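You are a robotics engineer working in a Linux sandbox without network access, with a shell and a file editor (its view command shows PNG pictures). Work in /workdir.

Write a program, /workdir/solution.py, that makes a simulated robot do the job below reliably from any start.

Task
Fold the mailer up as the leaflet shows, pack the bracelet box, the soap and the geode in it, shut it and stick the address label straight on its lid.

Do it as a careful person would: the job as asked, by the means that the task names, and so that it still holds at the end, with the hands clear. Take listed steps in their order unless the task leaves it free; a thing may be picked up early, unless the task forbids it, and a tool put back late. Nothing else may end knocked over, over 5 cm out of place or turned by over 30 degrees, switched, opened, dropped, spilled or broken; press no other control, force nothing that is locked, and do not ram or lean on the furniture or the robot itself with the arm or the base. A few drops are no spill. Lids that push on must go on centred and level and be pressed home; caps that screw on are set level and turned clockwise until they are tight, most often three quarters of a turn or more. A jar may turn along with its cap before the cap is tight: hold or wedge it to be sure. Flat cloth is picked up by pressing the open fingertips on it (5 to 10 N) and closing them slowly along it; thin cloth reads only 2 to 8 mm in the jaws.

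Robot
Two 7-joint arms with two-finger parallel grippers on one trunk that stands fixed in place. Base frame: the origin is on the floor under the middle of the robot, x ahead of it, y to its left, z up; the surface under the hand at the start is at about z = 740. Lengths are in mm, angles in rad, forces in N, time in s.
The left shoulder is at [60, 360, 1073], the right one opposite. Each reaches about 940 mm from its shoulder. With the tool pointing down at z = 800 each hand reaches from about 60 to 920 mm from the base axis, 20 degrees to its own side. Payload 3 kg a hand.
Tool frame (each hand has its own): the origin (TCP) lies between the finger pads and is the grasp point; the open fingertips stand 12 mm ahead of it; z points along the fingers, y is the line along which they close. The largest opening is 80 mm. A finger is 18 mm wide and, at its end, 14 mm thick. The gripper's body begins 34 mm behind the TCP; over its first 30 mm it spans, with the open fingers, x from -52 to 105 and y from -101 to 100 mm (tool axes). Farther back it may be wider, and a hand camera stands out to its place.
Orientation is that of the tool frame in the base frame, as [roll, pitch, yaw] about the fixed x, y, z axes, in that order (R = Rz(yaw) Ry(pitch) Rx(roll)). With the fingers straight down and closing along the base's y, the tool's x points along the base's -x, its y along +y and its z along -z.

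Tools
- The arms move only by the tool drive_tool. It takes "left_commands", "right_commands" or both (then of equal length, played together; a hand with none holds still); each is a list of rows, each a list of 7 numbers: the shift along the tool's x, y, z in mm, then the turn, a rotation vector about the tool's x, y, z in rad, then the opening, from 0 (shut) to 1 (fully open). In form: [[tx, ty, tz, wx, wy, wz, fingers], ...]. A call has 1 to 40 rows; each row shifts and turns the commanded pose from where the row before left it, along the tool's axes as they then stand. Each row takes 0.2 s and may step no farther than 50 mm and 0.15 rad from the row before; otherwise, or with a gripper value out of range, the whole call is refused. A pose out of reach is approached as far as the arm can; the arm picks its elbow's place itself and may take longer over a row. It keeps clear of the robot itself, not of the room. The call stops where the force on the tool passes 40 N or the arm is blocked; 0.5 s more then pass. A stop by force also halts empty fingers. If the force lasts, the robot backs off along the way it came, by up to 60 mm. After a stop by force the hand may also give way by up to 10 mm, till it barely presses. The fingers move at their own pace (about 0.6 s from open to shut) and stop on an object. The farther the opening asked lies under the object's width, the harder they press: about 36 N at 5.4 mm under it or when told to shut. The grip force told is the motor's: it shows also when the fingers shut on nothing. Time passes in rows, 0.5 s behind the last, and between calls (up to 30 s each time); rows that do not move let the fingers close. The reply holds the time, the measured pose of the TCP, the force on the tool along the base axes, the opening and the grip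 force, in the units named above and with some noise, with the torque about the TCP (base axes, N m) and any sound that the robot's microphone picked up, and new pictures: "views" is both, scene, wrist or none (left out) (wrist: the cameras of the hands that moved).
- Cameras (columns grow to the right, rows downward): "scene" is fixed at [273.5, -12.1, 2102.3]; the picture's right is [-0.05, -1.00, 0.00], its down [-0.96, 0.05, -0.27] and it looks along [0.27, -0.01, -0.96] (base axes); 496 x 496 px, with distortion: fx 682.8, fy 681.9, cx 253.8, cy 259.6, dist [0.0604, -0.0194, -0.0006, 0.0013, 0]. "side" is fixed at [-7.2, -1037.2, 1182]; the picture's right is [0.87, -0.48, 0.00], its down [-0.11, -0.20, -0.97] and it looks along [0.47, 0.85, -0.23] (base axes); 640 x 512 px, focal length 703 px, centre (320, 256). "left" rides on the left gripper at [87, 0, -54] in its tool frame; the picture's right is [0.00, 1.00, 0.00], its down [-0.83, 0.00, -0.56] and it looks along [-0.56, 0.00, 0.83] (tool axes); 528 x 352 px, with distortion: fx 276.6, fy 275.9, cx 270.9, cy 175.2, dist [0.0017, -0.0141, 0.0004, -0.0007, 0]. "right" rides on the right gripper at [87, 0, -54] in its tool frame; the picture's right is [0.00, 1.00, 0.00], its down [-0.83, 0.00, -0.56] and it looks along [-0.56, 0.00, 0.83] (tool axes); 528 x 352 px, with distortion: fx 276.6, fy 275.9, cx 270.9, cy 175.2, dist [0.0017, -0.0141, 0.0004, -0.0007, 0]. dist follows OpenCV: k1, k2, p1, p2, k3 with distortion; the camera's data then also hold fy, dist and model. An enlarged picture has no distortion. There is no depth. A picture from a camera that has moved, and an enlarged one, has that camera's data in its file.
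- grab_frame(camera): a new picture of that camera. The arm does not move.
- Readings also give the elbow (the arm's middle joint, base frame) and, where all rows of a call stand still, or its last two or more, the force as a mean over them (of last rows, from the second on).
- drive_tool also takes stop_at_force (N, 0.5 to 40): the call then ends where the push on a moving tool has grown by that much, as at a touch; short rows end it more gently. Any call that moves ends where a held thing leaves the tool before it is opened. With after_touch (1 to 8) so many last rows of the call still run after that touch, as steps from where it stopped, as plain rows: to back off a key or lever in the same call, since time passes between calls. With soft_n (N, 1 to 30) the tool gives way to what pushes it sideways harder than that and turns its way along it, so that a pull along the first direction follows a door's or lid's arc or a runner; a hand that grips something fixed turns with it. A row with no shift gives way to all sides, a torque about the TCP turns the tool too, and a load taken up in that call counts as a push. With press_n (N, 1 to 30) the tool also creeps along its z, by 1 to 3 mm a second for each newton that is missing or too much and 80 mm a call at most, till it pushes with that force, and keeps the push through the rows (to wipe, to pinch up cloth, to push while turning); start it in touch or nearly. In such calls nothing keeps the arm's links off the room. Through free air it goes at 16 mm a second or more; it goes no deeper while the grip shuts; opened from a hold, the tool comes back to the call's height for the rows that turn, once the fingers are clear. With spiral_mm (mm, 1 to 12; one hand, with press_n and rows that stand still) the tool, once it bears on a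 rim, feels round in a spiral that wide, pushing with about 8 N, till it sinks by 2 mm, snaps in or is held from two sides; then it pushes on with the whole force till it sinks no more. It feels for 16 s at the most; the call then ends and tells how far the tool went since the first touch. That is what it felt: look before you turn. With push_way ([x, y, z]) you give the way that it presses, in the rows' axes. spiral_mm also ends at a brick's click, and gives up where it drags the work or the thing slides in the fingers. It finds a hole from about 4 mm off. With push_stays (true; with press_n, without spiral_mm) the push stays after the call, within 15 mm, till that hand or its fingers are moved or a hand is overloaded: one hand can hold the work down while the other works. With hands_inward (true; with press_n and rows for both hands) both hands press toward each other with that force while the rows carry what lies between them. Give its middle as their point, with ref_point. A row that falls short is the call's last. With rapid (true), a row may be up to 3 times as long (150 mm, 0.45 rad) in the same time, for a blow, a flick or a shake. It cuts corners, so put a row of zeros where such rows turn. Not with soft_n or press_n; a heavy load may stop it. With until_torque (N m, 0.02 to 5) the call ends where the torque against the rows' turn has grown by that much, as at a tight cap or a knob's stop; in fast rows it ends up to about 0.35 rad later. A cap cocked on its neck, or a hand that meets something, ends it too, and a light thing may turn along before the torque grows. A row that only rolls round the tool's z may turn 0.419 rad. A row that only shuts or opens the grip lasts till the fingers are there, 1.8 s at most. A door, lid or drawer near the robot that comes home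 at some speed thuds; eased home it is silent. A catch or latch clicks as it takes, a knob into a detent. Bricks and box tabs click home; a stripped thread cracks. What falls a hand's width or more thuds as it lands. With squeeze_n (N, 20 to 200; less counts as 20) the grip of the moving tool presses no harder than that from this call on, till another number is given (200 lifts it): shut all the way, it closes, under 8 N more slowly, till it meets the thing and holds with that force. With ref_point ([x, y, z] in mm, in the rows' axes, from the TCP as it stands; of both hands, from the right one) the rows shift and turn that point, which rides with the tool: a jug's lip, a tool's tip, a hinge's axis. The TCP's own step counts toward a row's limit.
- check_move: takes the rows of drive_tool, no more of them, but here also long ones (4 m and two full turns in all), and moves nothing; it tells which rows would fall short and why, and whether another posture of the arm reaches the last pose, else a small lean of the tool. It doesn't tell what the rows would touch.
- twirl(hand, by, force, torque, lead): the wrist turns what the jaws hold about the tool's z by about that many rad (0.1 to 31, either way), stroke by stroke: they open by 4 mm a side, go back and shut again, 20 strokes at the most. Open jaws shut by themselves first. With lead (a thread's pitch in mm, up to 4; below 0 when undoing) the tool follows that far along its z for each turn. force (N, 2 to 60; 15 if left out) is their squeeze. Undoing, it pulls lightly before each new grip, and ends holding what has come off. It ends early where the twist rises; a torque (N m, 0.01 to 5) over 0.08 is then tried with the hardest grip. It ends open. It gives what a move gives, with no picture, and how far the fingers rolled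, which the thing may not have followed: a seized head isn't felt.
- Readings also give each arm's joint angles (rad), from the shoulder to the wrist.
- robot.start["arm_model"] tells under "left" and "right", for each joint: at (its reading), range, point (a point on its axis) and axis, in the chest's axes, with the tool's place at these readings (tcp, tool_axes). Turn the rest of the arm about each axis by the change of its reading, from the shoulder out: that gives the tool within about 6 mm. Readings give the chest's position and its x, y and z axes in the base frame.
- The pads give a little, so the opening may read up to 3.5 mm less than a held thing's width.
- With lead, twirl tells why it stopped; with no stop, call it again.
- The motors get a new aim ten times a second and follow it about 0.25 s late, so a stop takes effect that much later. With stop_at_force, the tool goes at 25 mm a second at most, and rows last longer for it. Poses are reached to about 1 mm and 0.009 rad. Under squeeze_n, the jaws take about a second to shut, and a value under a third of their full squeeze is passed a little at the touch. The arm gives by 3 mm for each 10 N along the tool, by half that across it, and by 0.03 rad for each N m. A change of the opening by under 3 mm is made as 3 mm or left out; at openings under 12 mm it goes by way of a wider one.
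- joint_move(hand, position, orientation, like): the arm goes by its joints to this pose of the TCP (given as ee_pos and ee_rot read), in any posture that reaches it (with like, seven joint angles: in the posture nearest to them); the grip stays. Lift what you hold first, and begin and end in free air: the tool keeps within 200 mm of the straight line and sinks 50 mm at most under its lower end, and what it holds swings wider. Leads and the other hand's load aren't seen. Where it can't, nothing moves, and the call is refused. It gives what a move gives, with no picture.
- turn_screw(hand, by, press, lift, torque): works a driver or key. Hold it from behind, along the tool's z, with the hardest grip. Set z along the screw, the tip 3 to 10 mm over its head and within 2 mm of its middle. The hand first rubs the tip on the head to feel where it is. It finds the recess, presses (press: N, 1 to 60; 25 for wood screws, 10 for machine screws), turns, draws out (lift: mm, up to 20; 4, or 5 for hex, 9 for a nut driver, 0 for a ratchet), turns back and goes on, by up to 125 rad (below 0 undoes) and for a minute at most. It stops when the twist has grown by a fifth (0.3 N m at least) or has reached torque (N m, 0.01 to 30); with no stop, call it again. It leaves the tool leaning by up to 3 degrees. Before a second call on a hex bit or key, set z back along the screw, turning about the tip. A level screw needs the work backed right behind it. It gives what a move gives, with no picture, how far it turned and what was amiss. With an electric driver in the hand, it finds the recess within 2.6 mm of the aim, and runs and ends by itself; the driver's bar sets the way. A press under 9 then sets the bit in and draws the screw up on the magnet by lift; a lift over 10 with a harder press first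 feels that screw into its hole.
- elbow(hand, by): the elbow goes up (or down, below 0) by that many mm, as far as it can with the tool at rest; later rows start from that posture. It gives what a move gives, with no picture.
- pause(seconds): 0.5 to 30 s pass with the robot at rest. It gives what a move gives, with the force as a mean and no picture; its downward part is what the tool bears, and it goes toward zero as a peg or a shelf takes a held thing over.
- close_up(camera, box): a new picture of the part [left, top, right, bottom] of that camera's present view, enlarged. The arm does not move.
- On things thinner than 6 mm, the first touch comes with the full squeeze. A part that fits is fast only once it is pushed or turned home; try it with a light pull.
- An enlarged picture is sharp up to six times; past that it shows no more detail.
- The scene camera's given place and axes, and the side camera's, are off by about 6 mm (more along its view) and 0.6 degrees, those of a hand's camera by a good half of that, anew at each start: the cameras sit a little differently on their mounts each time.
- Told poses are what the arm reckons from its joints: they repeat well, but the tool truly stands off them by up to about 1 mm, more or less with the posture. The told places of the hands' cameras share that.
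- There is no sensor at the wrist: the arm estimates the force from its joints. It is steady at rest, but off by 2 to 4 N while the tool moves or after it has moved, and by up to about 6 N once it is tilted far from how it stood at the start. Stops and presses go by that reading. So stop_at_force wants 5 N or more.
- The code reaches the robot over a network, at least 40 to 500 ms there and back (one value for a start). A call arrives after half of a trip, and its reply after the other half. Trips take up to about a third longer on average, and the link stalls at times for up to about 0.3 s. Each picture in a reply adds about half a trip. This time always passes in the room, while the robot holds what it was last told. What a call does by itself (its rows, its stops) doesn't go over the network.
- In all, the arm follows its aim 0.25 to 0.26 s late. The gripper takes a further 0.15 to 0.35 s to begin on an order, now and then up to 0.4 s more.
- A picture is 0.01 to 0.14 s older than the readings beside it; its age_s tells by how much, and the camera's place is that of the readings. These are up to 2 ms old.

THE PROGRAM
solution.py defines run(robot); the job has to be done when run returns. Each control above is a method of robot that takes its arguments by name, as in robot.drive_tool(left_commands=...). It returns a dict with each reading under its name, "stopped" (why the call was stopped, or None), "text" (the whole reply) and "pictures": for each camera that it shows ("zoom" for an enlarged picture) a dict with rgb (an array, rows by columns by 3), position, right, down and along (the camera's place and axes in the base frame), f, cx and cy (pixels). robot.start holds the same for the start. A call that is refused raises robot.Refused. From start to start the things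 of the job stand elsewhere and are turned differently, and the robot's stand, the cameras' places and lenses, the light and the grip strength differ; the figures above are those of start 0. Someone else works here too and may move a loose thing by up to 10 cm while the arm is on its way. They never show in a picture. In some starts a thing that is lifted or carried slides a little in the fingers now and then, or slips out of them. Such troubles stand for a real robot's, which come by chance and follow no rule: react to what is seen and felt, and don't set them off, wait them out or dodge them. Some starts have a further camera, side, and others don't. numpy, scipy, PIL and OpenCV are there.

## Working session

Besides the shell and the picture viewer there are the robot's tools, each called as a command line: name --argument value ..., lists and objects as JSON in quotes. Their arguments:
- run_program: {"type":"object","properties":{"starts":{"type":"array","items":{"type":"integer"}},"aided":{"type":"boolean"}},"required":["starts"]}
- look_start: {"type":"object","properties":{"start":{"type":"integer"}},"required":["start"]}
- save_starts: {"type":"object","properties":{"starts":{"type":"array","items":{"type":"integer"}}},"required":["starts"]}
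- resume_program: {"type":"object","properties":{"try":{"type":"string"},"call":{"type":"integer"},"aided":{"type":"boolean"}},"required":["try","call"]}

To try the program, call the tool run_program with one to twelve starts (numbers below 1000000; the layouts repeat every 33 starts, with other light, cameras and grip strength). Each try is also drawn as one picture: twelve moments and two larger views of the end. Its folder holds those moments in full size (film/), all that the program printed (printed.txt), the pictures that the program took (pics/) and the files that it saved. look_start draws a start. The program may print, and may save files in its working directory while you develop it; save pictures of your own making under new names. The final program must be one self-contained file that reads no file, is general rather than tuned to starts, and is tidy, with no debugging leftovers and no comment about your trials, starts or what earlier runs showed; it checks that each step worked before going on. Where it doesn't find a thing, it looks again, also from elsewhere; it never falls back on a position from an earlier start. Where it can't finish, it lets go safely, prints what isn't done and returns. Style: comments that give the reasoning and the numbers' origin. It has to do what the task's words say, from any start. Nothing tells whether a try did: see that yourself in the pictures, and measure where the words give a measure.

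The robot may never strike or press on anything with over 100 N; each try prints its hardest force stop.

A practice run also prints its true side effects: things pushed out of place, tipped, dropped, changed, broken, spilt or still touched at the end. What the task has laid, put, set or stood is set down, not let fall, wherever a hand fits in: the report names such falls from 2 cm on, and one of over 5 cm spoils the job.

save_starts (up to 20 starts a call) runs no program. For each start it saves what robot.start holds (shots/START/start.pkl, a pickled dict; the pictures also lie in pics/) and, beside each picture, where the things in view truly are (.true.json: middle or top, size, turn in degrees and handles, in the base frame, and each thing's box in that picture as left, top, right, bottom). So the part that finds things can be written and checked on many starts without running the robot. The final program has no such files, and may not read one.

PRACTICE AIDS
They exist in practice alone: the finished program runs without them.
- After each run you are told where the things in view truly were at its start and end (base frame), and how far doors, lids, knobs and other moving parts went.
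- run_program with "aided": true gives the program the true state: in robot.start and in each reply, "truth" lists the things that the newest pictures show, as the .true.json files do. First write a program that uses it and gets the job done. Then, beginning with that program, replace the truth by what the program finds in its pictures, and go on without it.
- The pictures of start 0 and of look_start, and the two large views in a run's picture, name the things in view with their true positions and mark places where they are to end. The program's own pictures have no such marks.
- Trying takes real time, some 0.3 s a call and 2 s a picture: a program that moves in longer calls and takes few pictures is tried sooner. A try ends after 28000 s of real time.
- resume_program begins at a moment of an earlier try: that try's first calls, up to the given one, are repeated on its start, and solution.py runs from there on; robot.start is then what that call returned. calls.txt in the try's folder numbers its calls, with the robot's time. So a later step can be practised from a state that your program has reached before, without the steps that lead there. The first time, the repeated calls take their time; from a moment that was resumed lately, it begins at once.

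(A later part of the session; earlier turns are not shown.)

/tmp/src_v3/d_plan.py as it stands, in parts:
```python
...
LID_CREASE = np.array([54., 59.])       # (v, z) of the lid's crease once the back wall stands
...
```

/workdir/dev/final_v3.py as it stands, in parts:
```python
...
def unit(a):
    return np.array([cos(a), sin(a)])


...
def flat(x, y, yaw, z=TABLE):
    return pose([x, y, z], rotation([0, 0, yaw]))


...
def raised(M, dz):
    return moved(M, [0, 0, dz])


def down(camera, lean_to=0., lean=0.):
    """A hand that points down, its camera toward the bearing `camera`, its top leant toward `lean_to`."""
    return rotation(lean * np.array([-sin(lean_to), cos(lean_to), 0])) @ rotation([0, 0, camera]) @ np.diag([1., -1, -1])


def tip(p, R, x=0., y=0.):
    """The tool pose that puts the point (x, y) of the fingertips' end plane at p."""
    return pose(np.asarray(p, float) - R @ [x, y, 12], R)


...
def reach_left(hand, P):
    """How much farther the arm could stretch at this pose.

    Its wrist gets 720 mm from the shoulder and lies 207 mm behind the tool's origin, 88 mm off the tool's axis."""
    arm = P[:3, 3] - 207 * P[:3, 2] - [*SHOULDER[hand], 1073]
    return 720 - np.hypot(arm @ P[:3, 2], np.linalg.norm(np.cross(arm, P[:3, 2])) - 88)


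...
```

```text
truly, parts that move: mailer left inner wall turns from 90 (shut) to 0 (open) degrees: -0 at the start, -0 to 106 on the way, 85.8 at the end; mailer left wall top turns from 90 (shut) to 0 (open) degrees: -0 at the start, -0.4 to 99 on the way, 93.5 at the end; mailer right front ear turns from 90 (shut) to 0 (open) degrees: -0 at the start, -6.7 to 142.1 on the way, 89.5 at the end; mailer left outer wall turns from 90 (shut) to 0 (open) degrees: -0 at the start, -0 to 90.4 on the way, 89.5 at the end; mailer left front ear turns from 90 (shut) to 0 (open) degrees: -0 at the start, -6.7 to 141.5 on the way, 89.5 at the end; mailer front wall turns from 90 (shut) to 0 (open) degrees: 0 at the start, 0 to 138 on the way, 90 at the end; mailer left back ear turns from 90 (shut) to 0 (open) degrees: 0 at the start, 0 to 142.1 on the way, 89.5 at the end; mailer right outer wall turns from 90 (shut) to 0 (open) degrees: -0 at the start, -0 to 90.4 on the way, 89.5 at the end
clear the ground: the thing slipped out of the fingers
clear the ground: the thing slipped out of the fingers
fold the left wing: no clear way for the right hand
fold the left wing: no clear way for the right hand
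fold the left wing: no clear way for the right hand
Not done: fold the left wing, fold the right wing, lower the lid, shut the lid, peel the label off, lay the label on the lid, smooth the label down

start 154: the program ran to its end; ended at 1492 s after 842 calls; force stops 1, the hardest at 40 N; side effects: none; picture: runs/125_start154/film.png
truly, at the start (base frame, mm): mailer middle [567.0, 57.0, 741.0], turned -94.0 degrees; bracelet box middle [521.0, 410.0, 749.0], turned 139.0 degrees; mailer inside top [571.0, 57.0, 743.0], turned -94.0 degrees; soap middle [547.0, 292.0, 751.0], turned -87.0 degrees; geode middle [665.0, 268.0, 749.0], turned 27.0 degrees; address label middle [462.0, -374.0, 815.0], turned -52.0 degrees; mailer right wall top middle [557.0, -98.0, 741.0], turned to 0.0 degrees (shut 90.0, open 0.0); mailer right inner wall middle [554.0, -129.0, 741.0], turned to 0.0 degrees (shut 90.0, open 0.0); mailer right outer wall middle [559.0, -65.0, 741.0], turned to 0.0 degrees (shut 90.0, open 0.0); mailer right front ear middle [478.0, -51.0, 741.0], turned to -0.0 degrees (shut 90.0, open 0.0); mailer left inner wall middle [580.0, 243.0, 741.0], turned to -0.0 degrees (shut 90.0, open 0.0); mailer right back ear middle [641.0, -62.0, 741.0], turned to 0.0 degrees (shut 90.0, open 0.0); mailer left wall top middle [578.0, 211.0, 741.0], turned to -0.0 degrees (shut 90.0, open 0.0); mailer left outer wall middle [576.0, 179.0, 741.0], turned to 0.0 degrees (shut 90.0, open 0.0); mailer left front ear middle [494.0, 176.0, 741.0], turned to -0.0 degrees (shut 90.0, open 0.0); mailer front wall middle [485.0, 63.0, 741.0], turned to 0.0 degrees (shut 90.0, open 0.0)
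truly, at the end (base frame, mm): mailer middle [607.0, 27.0, 741.0], turned -90.0 degrees; bracelet box middle [606.0, 74.0, 752.0], turned 89.0 degrees; mailer inside top [611.0, 27.0, 743.0], turned -90.0 degrees; soap middle [632.0, 7.0, 752.0], turned 178.0 degrees; geode middle [586.0, 3.0, 752.0], turned -8.0 degrees; address label middle [608.0, 14.0, 799.0], turned -90.0 degrees; mailer right wall top middle [607.0, -63.0, 799.0], turned to 92.1 degrees (shut 90.0, open 0.0); mailer left wall top middle [607.0, 117.0, 800.0], turned to 89.1 degrees (shut 90.0, open 0.0); mailer right front ear middle [576.0, -63.0, 769.0], turned to 89.5 degrees (shut 90.0, open 0.0); mailer right lid wing middle [607.0, -55.0, 776.0], turned to 88.9 degrees (shut 90.0, open 0.0); mailer left front ear middle [577.0, 117.0, 769.0], turned to 89.5 degrees (shut 90.0, open 0.0); mailer right outer wall middle [607.0, -66.0, 771.0], turned to 89.5 degrees (shut 90.0, open 0.0); mailer left lid wing middle [608.0, 109.0, 776.0], turned to 88.9 degrees (shut 90.0, open 0.0); mailer left outer wall middle [607.0, 121.0, 771.0], turned to 89.5 degrees (shut 90.0, open 0.0); mailer right inner wall middle [607.0, -59.0, 771.0], turned to 87.2 degrees (shut 90.0, open 0.0); mailer left inner wall middle [607.0, 113.0, 771.0], turned to 90.2 degrees (shut 90.0, open 0.0)
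truly, parts that move: mailer right wall top turns from 90 (shut) to 0 (open) degrees: 0 at the start, -0.3 to 99.1 on the way, 92.1 at the end; mailer right inner wall turns from 90 (shut) to 0 (open) degrees: 0 at the start, 0 to 109.9 on the way, 87.2 at the end; mailer right outer wall turns from 90 (shut) to 0 (open) degrees: 0 at the start, 0 to 90.5 on the way, 89.5 at the end; mailer right front ear turns from 90 (shut) to 0 (open) degrees: -0 at the start, -7.2 to 141.1 on the way, 89.5 at the end; mailer left inner wall turns from 90 (shut) to 0 (open) degrees: -0 at the start, -0 to 107.4 on the way, 90.2 at the end; mailer right back ear turns from 90 (shut) to 0 (open) degrees: 0 at the start, 0 to 141.4 on the way, 89.5 at the end; mailer left wall top turns from 90 (shut) to 0 (open) degrees: -0 at the start, -0.4 to 98.2 on the way, 89.1 at the end; mailer left outer wall turns from 90 (shut) to 0 (open) degrees: 0 at the start, 0 to 90.4 on the way, 89.5 at the end
clear the ground: the thing slipped out of the fingers
fold the front wall: not right yet
pack the geode: the thing slipped out of the fingers
Done: the mailer is folded, packed, shut and labelled.

start 155: the program ran to its end; ended at 1264 s after 718 calls; force stops 0; side effects: none; picture: runs/125_start155/film.png
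truly, at the start (base frame, mm): mailer middle [604.0, -119.0, 741.0], turned -117.0 degrees; bracelet box middle [611.0, 264.0, 749.0], turned 56.0 degrees; mailer inside top [607.0, -121.0, 743.0], turned -117.0 degrees; soap middle [734.0, 160.0, 749.0], turned -128.0 degrees; geode middle [804.0, 75.0, 749.0], turned 93.0 degrees; address label middle [586.0, -420.0, 815.0], turned -98.0 degrees; mailer right inner wall middle [519.0, -286.0, 741.0], turned to 0.0 degrees (shut 90.0, open 0.0); mailer right wall top middle [534.0, -257.0, 741.0], turned to 0.0 degrees (shut 90.0, open 0.0); mailer right outer wall middle [548.0, -229.0, 741.0], turned to -0.0 degrees (shut 90.0, open 0.0); mailer right front ear middle [479.0, -184.0, 741.0], turned to -0.0 degrees (shut 90.0, open 0.0); mailer right back ear middle [625.0, -257.0, 741.0], turned to 0.0 degrees (shut 90.0, open 0.0); label feeder middle [646.0, -428.0, 777.0], turned -98.0 degrees; mailer left front ear middle [582.0, 19.0, 741.0], turned to -0.0 degrees (shut 90.0, open 0.0); mailer front wall middle [530.0, -82.0, 741.0], turned to 0.0 degrees (shut 90.0, open 0.0); mailer right lid wing middle [704.0, -286.0, 741.0], turned to 0.0 degrees (shut 90.0, open 0.0); mailer left inner wall middle [688.0, 47.0, 741.0], turned to 0.0 degrees (shut 90.0, open 0.0)
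truly, at the end (base frame, mm): mailer middle [581.0, -21.0, 741.0], turned -91.0 degrees; bracelet box middle [582.0, 24.0, 752.0], turned 89.0 degrees; mailer inside top [585.0, -21.0, 743.0], turned -91.0 degrees; soap middle [609.0, -41.0, 752.0], turned 179.0 degrees; geode middle [562.0, -46.0, 752.0], turned -7.0 degrees; address label middle [580.0, -33.0, 799.0], turned -90.0 degrees; mailer right wall top middle [580.0, -111.0, 799.0], turned to 91.2 degrees (shut 90.0, open 0.0); mailer left wall top middle [582.0, 70.0, 800.0], turned to 89.9 degrees (shut 90.0, open 0.0); mailer right lid wing middle [581.0, -103.0, 776.0], turned to 88.9 degrees (shut 90.0, open 0.0); mailer right front ear middle [549.0, -110.0, 769.0], turned to 89.5 degrees (shut 90.0, open 0.0); mailer right outer wall middle [580.0, -114.0, 771.0], turned to 89.5 degrees (shut 90.0, open 0.0); mailer right inner wall middle [580.0, -107.0, 771.0], turned to 88.1 degrees (shut 90.0, open 0.0); mailer left front ear middle [551.0, 70.0, 769.0], turned to 89.5 degrees (shut 90.0, open 0.0); mailer left lid wing middle [582.0, 62.0, 776.0], turned to 88.6 degrees (shut 90.0, open 0.0); mailer left outer wall middle [582.0, 73.0, 771.0], turned to 89.5 degrees (shut 90.0, open 0.0); mailer right back ear middle [610.0, -111.0, 769.0], turned to 89.5 degrees (shut 90.0, open 0.0)
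truly, parts that move: mailer right inner wall turns from 90 (shut) to 0 (open) degrees: 0 at the start, 0 to 106.6 on the way, 88.1 at the end; mailer right wall top turns from 90 (shut) to 0 (open) degrees: 0 at the start, -0.4 to 99.2 on the way, 91.2 at the end; mailer right outer wall turns from 90 (shut) to 0 (open) degrees: -0 at the start, -0 to 90.4 on the way, 89.5 at the end; mailer right front ear turns from 90 (shut) to 0 (open) degrees: -0 at the start, -8.4 to 141.8 on the way, 89.5 at the end; mailer right back ear turns from 90 (shut) to 0 (open) degrees: 0 at the start, 0 to 140.7 on the way, 89.5 at the end; mailer left front ear turns from 90 (shut) to 0 (open) degrees: -0 at the start, -8.4 to 142.1 on the way, 89.5 at the end; mailer front wall turns from 90 (shut) to 0 (open) degrees: 0 at the start, 0 to 138.8 on the way, 89.4 at the end; mailer right lid wing turns from 90 (shut) to 0 (open) degrees: 0 at the start, 0 to 152.7 on the way, 88.9 at the end
Done: the mailer is folded, packed, shut and labelled.

start 157: the program ran to its end; ended at 1309 s after 810 calls; force stops 0; side effects: none; picture: runs/125_start157/film.png
truly, at the start (base frame, mm): mailer middle [458.0, -9.0, 742.0], turned -128.0 degrees; bracelet box middle [363.0, 339.0, 749.0], turned 18.0 degrees; mailer inside top [461.0, -12.0, 743.0], turned -128.0 degrees; soap middle [678.0, 131.0, 749.0], turned 31.0 degrees; geode middle [525.0, 234.0, 749.0], turned -88.0 degrees; address label middle [527.0, -384.0, 815.0], turned -56.0 degrees; label feeder middle [577.0, -351.0, 777.0], turned -56.0 degrees; mailer left inner wall middle [573.0, 138.0, 742.0], turned to -0.0 degrees (shut 90.0, open 0.0); mailer left front ear middle [463.0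, 130.0, 742.0], turned to -0.0 degrees (shut 90.0, open 0.0); mailer left wall top middle [553.0, 113.0, 742.0], turned to -0.0 degrees (shut 90.0, open 0.0); mailer right lid wing middle [524.0, -192.0, 742.0], turned to -0.0 degrees (shut 90.0, open 0.0); mailer tuck flap middle [648.0, -159.0, 741.0], turned to 0.0 degrees (shut 90.0, open 0.0); mailer left outer wall middle [533.0, 87.0, 742.0], turned to -0.0 degrees (shut 90.0, open 0.0); mailer lid middle [587.0, -111.0, 742.0], turned to 0.0 degrees (shut 90.0, open 0.0); red candle middle [469.0, 554.0, 774.0], turned -90.0 degrees; mailer right back ear middle [452.0, -149.0, 742.0], turned to -0.0 degrees (shut 90.0, open 0.0)
truly, at the end (base frame, mm): mailer middle [533.0, 73.0, 741.0], turned -90.0 degrees; bracelet box middle [535.0, 116.0, 752.0], turned 89.0 degrees; mailer inside top [537.0, 73.0, 743.0], turned -90.0 degrees; soap middle [562.0, 52.0, 752.0], turned 0.0 degrees; geode middle [515.0, 50.0, 752.0], turned 165.0 degrees; address label middle [533.0, 61.0, 799.0], turned -91.0 degrees; mailer left wall top middle [533.0, 163.0, 799.0], turned to 93.6 degrees (shut 90.0, open 0.0); mailer right wall top middle [532.0, -18.0, 799.0], turned to 92.7 degrees (shut 90.0, open 0.0); mailer left front ear middle [502.0, 163.0, 769.0], turned to 89.5 degrees (shut 90.0, open 0.0); mailer left lid wing middle [534.0, 155.0, 776.0], turned to 88.9 degrees (shut 90.0, open 0.0); mailer left outer wall middle [533.0, 166.0, 771.0], turned to 89.5 degrees (shut 90.0, open 0.0); mailer right front ear middle [502.0, -17.0, 769.0], turned to 89.5 degrees (shut 90.0, open 0.0); mailer right lid wing middle [533.0, -10.0, 776.0], turned to 88.9 degrees (shut 90.0, open 0.0); mailer right outer wall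 middle [532.0, -21.0, 771.0], turned to 89.5 degrees (shut 90.0, open 0.0); mailer left inner wall middle [533.0, 159.0, 771.0], turned to 85.6 degrees (shut 90.0, open 0.0); mailer right inner wall middle [532.0, -14.0, 771.0], turned to 86.5 degrees (shut 90.0, open 0.0)
truly, parts that move: mailer left inner wall turns from 90 (shut) to 0 (open) degrees: -0 at the start, -0 to 105.4 on the way, 85.6 at the end; mailer left front ear turns from 90 (shut) to 0 (open) degrees: -0 at the start, -7.5 to 141.8 on the way, 89.5 at the end; mailer left wall top turns from 90 (shut) to 0 (open) degrees: -0 at the start, -0.4 to 98.2 on the way, 93.6 at the end; mailer right lid wing turns from 90 (shut) to 0 (open) degrees: -0 at the start, -0 to 149.6 on the way, 88.9 at the end; mailer tuck flap turns from 90 (shut) to 0 (open) degrees: 0 at the start, 0 to 143.3 on the way, 88 at the end; mailer left outer wall turns from 90 (shut) to 0 (open) degrees: -0 at the start, -0 to 90.4 on the way, 89.5 at the end; mailer lid turns from 90 (shut) to 0 (open) degrees: 0 at the start, -41.7 to 91.5 on the way, 91 at the end; mailer right back ear turns from 90 (shut) to 0 (open) degrees: -0 at the start, -0 to 140.9 on the way, 89.5 at the end
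clear the ground: the thing slipped out of the fingers
fold the right ears: a hand did not reach its place
Done: the mailer is folded, packed, shut and labelled.

start 158: the program ran to its end; ended at 1256 s after 701 calls; force stops 0; side effects: none; picture: runs/125_start158/film.png
truly, at the start (base frame, mm): mailer middle [596.0, 156.0, 741.0], turned -99.0 degrees; bracelet box middle [585.0, 499.0, 749.0], turned 135.0 degrees; mailer inside top [600.0, 155.0, 743.0], turned -99.0 degrees; soap middle [797.0, 419.0, 749.0], turned -33.0 degrees; geode middle [756.0, 308.0, 749.0], turned -94.0 degrees; address label middle [686.0, -244.0, 815.0], turned -83.0 degrees; mailer right inner wall middle [565.0, -29.0, 741.0], turned to 0.0 degrees (shut 90.0, open 0.0); mailer right wall top middle [571.0, 3.0, 741.0], turned to 0.0 degrees (shut 90.0, open 0.0); mailer right outer wall middle [576.0, 35.0, 741.0], turned to -0.0 degrees (shut 90.0, open 0.0); mailer right front ear middle [497.0, 57.0, 741.0], turned to -0.0 degrees (shut 90.0, open 0.0); mailer right back ear middle [658.0, 30.0, 741.0], turned to 0.0 degrees (shut 90.0, open 0.0); mailer front wall middle [514.0, 169.0, 741.0], turned to 0.0 degrees (shut 90.0, open 0.0); mailer right lid wing middle [742.0, 27.0, 741.0], turned to 0.0 degrees (shut 90.0, open 0.0); mailer back wall middle [678.0, 142.0, 741.0], turned to -0.0 degrees (shut 90.0, open 0.0); mailer left front ear middle [533.0, 281.0, 741.0], turned to -0.0 degrees (shut 90.0, open 0.0); label feeder middle [746.0, -237.0, 777.0], turned -83.0 degrees
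truly, at the end (base frame, mm): mailer middle [530.0, 33.0, 741.0], turned -90.0 degrees; bracelet box middle [529.0, 75.0, 752.0], turned 91.0 degrees; mailer inside top [534.0, 33.0, 743.0], turned -90.0 degrees; soap middle [559.0, 13.0, 752.0], turned 1.0 degrees; geode middle [513.0, 9.0, 752.0], turned 170.0 degrees; address label middle [531.0, 21.0, 799.0], turned -88.0 degrees; mailer right wall top middle [531.0, -57.0, 800.0], turned to 88.7 degrees (shut 90.0, open 0.0); mailer left wall top middle [530.0, 123.0, 799.0], turned to 91.8 degrees (shut 90.0, open 0.0); mailer right front ear middle [501.0, -57.0, 769.0], turned to 89.5 degrees (shut 90.0, open 0.0); mailer right lid wing middle [532.0, -49.0, 776.0], turned to 88.9 degrees (shut 90.0, open 0.0); mailer left front ear middle [499.0, 123.0, 769.0], turned to 89.5 degrees (shut 90.0, open 0.0); mailer left lid wing middle [530.0, 115.0, 776.0], turned to 88.9 degrees (shut 90.0, open 0.0); mailer right outer wall middle [531.0, -61.0, 771.0], turned to 89.5 degrees (shut 90.0, open 0.0); mailer left outer wall middle [530.0, 126.0, 771.0], turned to 89.5 degrees (shut 90.0, open 0.0); mailer right inner wall middle [531.0, -53.0, 771.0], turned to 90.6 degrees (shut 90.0, open 0.0); mailer left inner wall middle [530.0, 119.0, 771.0], turned to 87.5 degrees (shut 90.0, open 0.0)
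truly, parts that move: mailer right inner wall turns from 90 (shut) to 0 (open) degrees: 0 at the start, 0 to 107.3 on the way, 90.6 at the end; mailer right wall top turns from 90 (shut) to 0 (open) degrees: 0 at the start, -0.3 to 98.9 on the way, 88.7 at the end; mailer right outer wall turns from 90 (shut) to 0 (open) degrees: -0 at the start, -0 to 90.5 on the way, 89.5 at the end; mailer right front ear turns from 90 (shut) to 0 (open) degrees: -0 at the start, -5.8 to 141.9 on the way, 89.5 at the end; mailer right back ear turns from 90 (shut) to 0 (open) degrees: 0 at the start, 0 to 140 on the way, 89.5 at the end; mailer front wall turns from 90 (shut) to 0 (open) degrees: 0 at the start, 0 to 137.6 on the way, 89.4 at the end; mailer right lid wing turns from 90 (shut) to 0 (open) degrees: 0 at the start, 0 to 149.5 on the way, 88.9 at the end; mailer back wall turns from 90 (shut) to 0 (open) degrees: -0 at the start, -0 to 133.8 on the way, 91.1 at the end
Done: the mailer is folded, packed, shut and labelled.

start 160: the program ran to its end; ended at 1235 s after 754 calls; force stops 0; side effects: none; picture: runs/125_start160/film.png
truly, at the start (base frame, mm): mailer middle [470.0, -12.0, 741.0], turned -72.0 degrees; bracelet box middle [409.0, 391.0, 749.0], turned 167.0 degrees; mailer inside top [474.0, -11.0, 743.0], turned -72.0 degrees; soap middle [496.0, 260.0, 749.0], turned 173.0 degrees; geode middle [676.0, 265.0, 749.0], turned -33.0 degrees; address label middle [538.0, -344.0, 815.0], turned -66.0 degrees; label feeder middle [592.0, -319.0, 777.0], turned -66.0 degrees; mailer right inner wall middle [528.0, -189.0, 741.0], turned to 0.0 degrees (shut 90.0, open 0.0); mailer right back ear middle [583.0, -95.0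, 741.0], turned to 0.0 degrees (shut 90.0, open 0.0); mailer right wall top middle [518.0, -159.0, 741.0], turned to 0.0 degrees (shut 90.0, open 0.0); mailer right lid wing middle [659.0, -59.0, 741.0], turned to 0.0 degrees (shut 90.0, open 0.0); mailer right outer wall middle [508.0, -128.0, 741.0], turned to -0.0 degrees (shut 90.0, open 0.0); mailer left inner wall middle [413.0, 166.0, 741.0], turned to 0.0 degrees (shut 90.0, open 0.0); mailer left wall top middle [423.0, 136.0, 741.0], turned to 0.0 degrees (shut 90.0, open 0.0); mailer right front ear middle [428.0, -145.0, 741.0], turned to -0.0 degrees (shut 90.0, open 0.0); mailer back wall middle [550.0, 14.0, 741.0], turned to -0.0 degrees (shut 90.0, open 0.0)
truly, at the end (base frame, mm): mailer middle [533.0, 104.0, 741.0], turned -89.0 degrees; bracelet box middle [534.0, 145.0, 752.0], turned 90.0 degrees; mailer inside top [537.0, 104.0, 743.0], turned -89.0 degrees; soap middle [560.0, 81.0, 752.0], turned -180.0 degrees; geode middle [512.0, 77.0, 752.0], turned 170.0 degrees; address label middle [534.0, 92.0, 799.0], turned -88.0 degrees; mailer left wall top middle [532.0, 194.0, 799.0], turned to 91.7 degrees (shut 90.0, open 0.0); mailer right wall top middle [534.0, 14.0, 800.0], turned to 88.5 degrees (shut 90.0, open 0.0); mailer left front ear middle [501.0, 194.0, 769.0], turned to 89.5 degrees (shut 90.0, open 0.0); mailer right front ear middle [503.0, 13.0, 769.0], turned to 89.5 degrees (shut 90.0, open 0.0); mailer left lid wing middle [533.0, 186.0, 776.0], turned to 88.9 degrees (shut 90.0, open 0.0); mailer right lid wing middle [535.0, 22.0, 776.0], turned to 88.9 degrees (shut 90.0, open 0.0); mailer left outer wall middle [532.0, 197.0, 771.0], turned to 89.5 degrees (shut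 90.0, open 0.0); mailer right outer wall middle [534.0, 10.0, 771.0], turned to 89.5 degrees (shut 90.0, open 0.0); mailer left inner wall middle [532.0, 190.0, 771.0], turned to 87.6 degrees (shut 90.0, open 0.0); mailer right inner wall middle [534.0, 18.0, 771.0], turned to 90.8 degrees (shut 90.0, open 0.0)
truly, parts that move: mailer right inner wall turns from 90 (shut) to 0 (open) degrees: 0 at the start, 0 to 106.6 on the way, 90.8 at the end; mailer right back ear turns from 90 (shut) to 0 (open) degrees: 0 at the start, -1.4 to 141.9 on the way, 89.5 at the end; mailer right wall top turns from 90 (shut) to 0 (open) degrees: 0 at the start, -0.3 to 99.2 on the way, 88.5 at the end; mailer right lid wing turns from 90 (shut) to 0 (open) degrees: 0 at the start, 0 to 151.2 on the way, 88.9 at the end; mailer right outer wall turns from 90 (shut) to 0 (open) degrees: -0 at the start, -0 to 90.4 on the way, 89.5 at the end; mailer left inner wall turns from 90 (shut) to 0 (open) degrees: 0 at the start, 0 to 106.5 on the way, 87.6 at the end; mailer left wall top turns from 90 (shut) to 0 (open) degrees: 0 at the start, -0.4 to 99.1 on the way, 91.7 at the end; mailer right front ear turns from 90 (shut) to 0 (open) degrees: -0 at the start, -6.3 to 141.3 on the way, 89.5 at the end
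clear the ground: the thing slipped out of the fingers
Done: the mailer is folded, packed, shut and labelled.

start 161: the program ran to its end; ended at 1258 s after 720 calls; force stops 1, the hardest at 40 N; side effects: none; picture: runs/125_start161/film.png
truly, at the start (base frame, mm): mailer middle [504.0, 18.0, 742.0], turned -94.0 degrees; bracelet box middle [443.0, 209.0, 752.0], turned 18.0 degrees; mailer inside top [508.0, 17.0, 743.0], turned -94.0 degrees; soap middle [612.0, 258.0, 749.0], turned -135.0 degrees; geode middle [709.0, 186.0, 749.0], turned -125.0 degrees; address label middle [493.0, -380.0, 815.0], turned -85.0 degrees; label feeder middle [553.0, -375.0, 777.0], turned -85.0 degrees; mailer left inner wall middle [516.0, 204.0, 741.0], turned to 0.0 degrees (shut 90.0, open 0.0); mailer left back ear middle [593.0, 125.0, 742.0], turned to 0.0 degrees (shut 90.0, open 0.0); mailer left wall top middle [514.0, 172.0, 741.0], turned to -0.0 degrees (shut 90.0, open 0.0); mailer right inner wall middle [491.0, -169.0, 741.0], turned to 0.0 degrees (shut 90.0, open 0.0); mailer left lid wing middle [675.0, 109.0, 741.0], turned to 0.0 degrees (shut 90.0, open 0.0); mailer left outer wall middle [512.0, 140.0, 741.0], turned to -0.0 degrees (shut 90.0, open 0.0); mailer right back ear middle [578.0, -101.0, 741.0], turned to 0.0 degrees (shut 90.0, open 0.0); mailer right wall top middle [493.0, -137.0, 741.0], turned to 0.0 degrees (shut 90.0, open 0.0); mailer right lid wing middle [662.0, -96.0, 741.0], turned to 0.0 degrees (shut 90.0, open 0.0)
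truly, at the end (base frame, mm): mailer middle [533.0, 34.0, 741.0], turned -90.0 degrees; bracelet box middle [534.0, 77.0, 752.0], turned 90.0 degrees; mailer inside top [537.0, 34.0, 743.0], turned -90.0 degrees; soap middle [562.0, 14.0, 752.0], turned -180.0 degrees; geode middle [513.0, 11.0, 752.0], turned 168.0 degrees; address label middle [534.0, 23.0, 799.0], turned -90.0 degrees; mailer right wall top middle [533.0, -56.0, 799.0], turned to 92.5 degrees (shut 90.0, open 0.0); mailer left wall top middle [533.0, 124.0, 800.0], turned to 90.2 degrees (shut 90.0, open 0.0); mailer right front ear middle [503.0, -56.0, 769.0], turned to 89.5 degrees (shut 90.0, open 0.0); mailer right lid wing middle [534.0, -48.0, 776.0], turned to 88.9 degrees (shut 90.0, open 0.0); mailer right outer wall middle [533.0, -59.0, 771.0], turned to 89.5 degrees (shut 90.0, open 0.0); mailer left front ear middle [502.0, 124.0, 769.0], turned to 89.5 degrees (shut 90.0, open 0.0); mailer left lid wing middle [534.0, 117.0, 776.0], turned to 88.9 degrees (shut 90.0, open 0.0); mailer left outer wall middle [533.0, 128.0, 771.0], turned to 89.5 degrees (shut 90.0, open 0.0); mailer right inner wall middle [533.0, -52.0, 771.0], turned to 86.8 degrees (shut 90.0, open 0.0); mailer left inner wall middle [533.0, 121.0, 771.0], turned to 89.1 degrees (shut 90.0, open 0.0)
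truly, parts that move: mailer left inner wall turns from 90 (shut) to 0 (open) degrees: 0 at the start, 0 to 106.4 on the way, 89.1 at the end; mailer left back ear turns from 90 (shut) to 0 (open) degrees: 0 at the start, 0 to 139.1 on the way, 89.5 at the end; mailer left wall top turns from 90 (shut) to 0 (open) degrees: -0 at the start, -0.4 to 98.6 on the way, 90.2 at the end; mailer right inner wall turns from 90 (shut) to 0 (open) degrees: 0 at the start, 0 to 110.5 on the way, 86.8 at the end; mailer left lid wing turns from 90 (shut) to 0 (open) degrees: 0 at the start, -5.9 to 148.2 on the way, 88.9 at the end; mailer left outer wall turns from 90 (shut) to 0 (open) degrees: -0 at the start, -0 to 90.4 on the way, 89.5 at the end; mailer right back ear turns from 90 (shut) to 0 (open) degrees: 0 at the start, 0 to 138.9 on the way, 89.5 at the end; mailer right wall top turns from 90 (shut) to 0 (open) degrees: 0 at the start, -0.3 to 99.1 on the way, 92.5 at the end
Done: the mailer is folded, packed, shut and labelled.

start 163: the program ran to its end; ended at 1451 s after 726 calls; force stops 0; side effects: none; picture: runs/125_start163/film.png
truly, at the start (base frame, mm): mailer middle [525.0, 118.0, 742.0], turned -71.0 degrees; bracelet box middle [495.0, 288.0, 752.0], turned -109.0 degrees; mailer inside top [529.0, 119.0, 743.0], turned -71.0 degrees; soap middle [629.0, 369.0, 749.0], turned -103.0 degrees; geode middle [445.0, 399.0, 749.0], turned 149.0 degrees; address label middle [632.0, -276.0, 815.0], turned -87.0 degrees; red candle middle [519.0, 604.0, 774.0], turned -90.0 degrees; mailer right inner wall middle [585.0, -59.0, 742.0], turned to 0.0 degrees (shut 90.0, open 0.0); candle cup middle [422.0, 606.0, 754.0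], turned 90.0 degrees; mailer right wall top middle [575.0, -29.0, 742.0], turned to 0.0 degrees (shut 90.0, open 0.0); red candle middle [507.0, 666.0, 774.0], turned -90.0 degrees; mailer left inner wall middle [464.0, 294.0, 741.0], turned to 0.0 degrees (shut 90.0, open 0.0); label feeder middle [691.0, -273.0, 777.0], turned -87.0 degrees; mailer right outer wall middle [564.0, 2.0, 742.0], turned to -0.0 degrees (shut 90.0, open 0.0); mailer right front ear middle [484.0, -16.0, 742.0], turned to -0.0 degrees (shut 90.0, open 0.0); mailer left wall top middle [475.0, 264.0, 741.0], turned to 0.0 degrees (shut 90.0, open 0.0)
truly, at the end (base frame, mm): mailer middle [556.0, 122.0, 741.0], turned -89.0 degrees; bracelet box middle [557.0, 166.0, 752.0], turned -90.0 degrees; mailer inside top [559.0, 122.0, 743.0], turned -89.0 degrees; soap middle [584.0, 101.0, 752.0], turned 179.0 degrees; geode middle [537.0, 98.0, 752.0], turned -11.0 degrees; address label middle [557.0, 111.0, 799.0], turned -88.0 degrees; mailer right wall top middle [557.0, 32.0, 800.0], turned to 88.8 degrees (shut 90.0, open 0.0); mailer left wall top middle [554.0, 212.0, 799.0], turned to 91.1 degrees (shut 90.0, open 0.0); mailer right front ear middle [526.0, 31.0, 769.0], turned to 89.5 degrees (shut 90.0, open 0.0); mailer left front ear middle [524.0, 212.0, 769.0], turned to 89.5 degrees (shut 90.0, open 0.0); mailer right lid wing middle [557.0, 39.0, 776.0], turned to 88.9 degrees (shut 90.0, open 0.0); mailer left lid wing middle [555.0, 204.0, 776.0], turned to 88.9 degrees (shut 90.0, open 0.0); mailer right outer wall middle [557.0, 28.0, 771.0], turned to 89.5 degrees (shut 90.0, open 0.0); mailer left outer wall middle [554.0, 215.0, 771.0], turned to 89.5 degrees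 (shut 90.0, open 0.0); mailer right inner wall middle [557.0, 35.0, 771.0], turned to 90.4 degrees (shut 90.0, open 0.0); mailer left inner wall middle [554.0, 208.0, 771.0], turned to 88.1 degrees (shut 90.0, open 0.0)
truly, parts that move: mailer right inner wall turns from 90 (shut) to 0 (open) degrees: 0 at the start, 0 to 108.3 on the way, 90.4 at the end; mailer right wall top turns from 90 (shut) to 0 (open) degrees: 0 at the start, -0.3 to 98.9 on the way, 88.8 at the end; mailer left inner wall turns from 90 (shut) to 0 (open) degrees: 0 at the start, 0 to 107 on the way, 88.1 at the end; mailer right outer wall turns from 90 (shut) to 0 (open) degrees: -0 at the start, -0 to 90.4 on the way, 89.5 at the end; mailer right front ear turns from 90 (shut) to 0 (open) degrees: -0 at the start, -7 to 141 on the way, 89.5 at the end; mailer left wall top turns from 90 (shut) to 0 (open) degrees: 0 at the start, -0.4 to 98.3 on the way, 91.1 at the end; mailer left outer wall turns from 90 (shut) to 0 (open) degrees: -0 at the start, -0 to 90.4 on the way, 89.5 at the end; mailer left front ear turns from 90 (shut) to 0 (open) degrees: -0 at the start, -7 to 142.4 on the way, 89.5 at the end
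Done: the mailer is folded, packed, shut and labelled.
```

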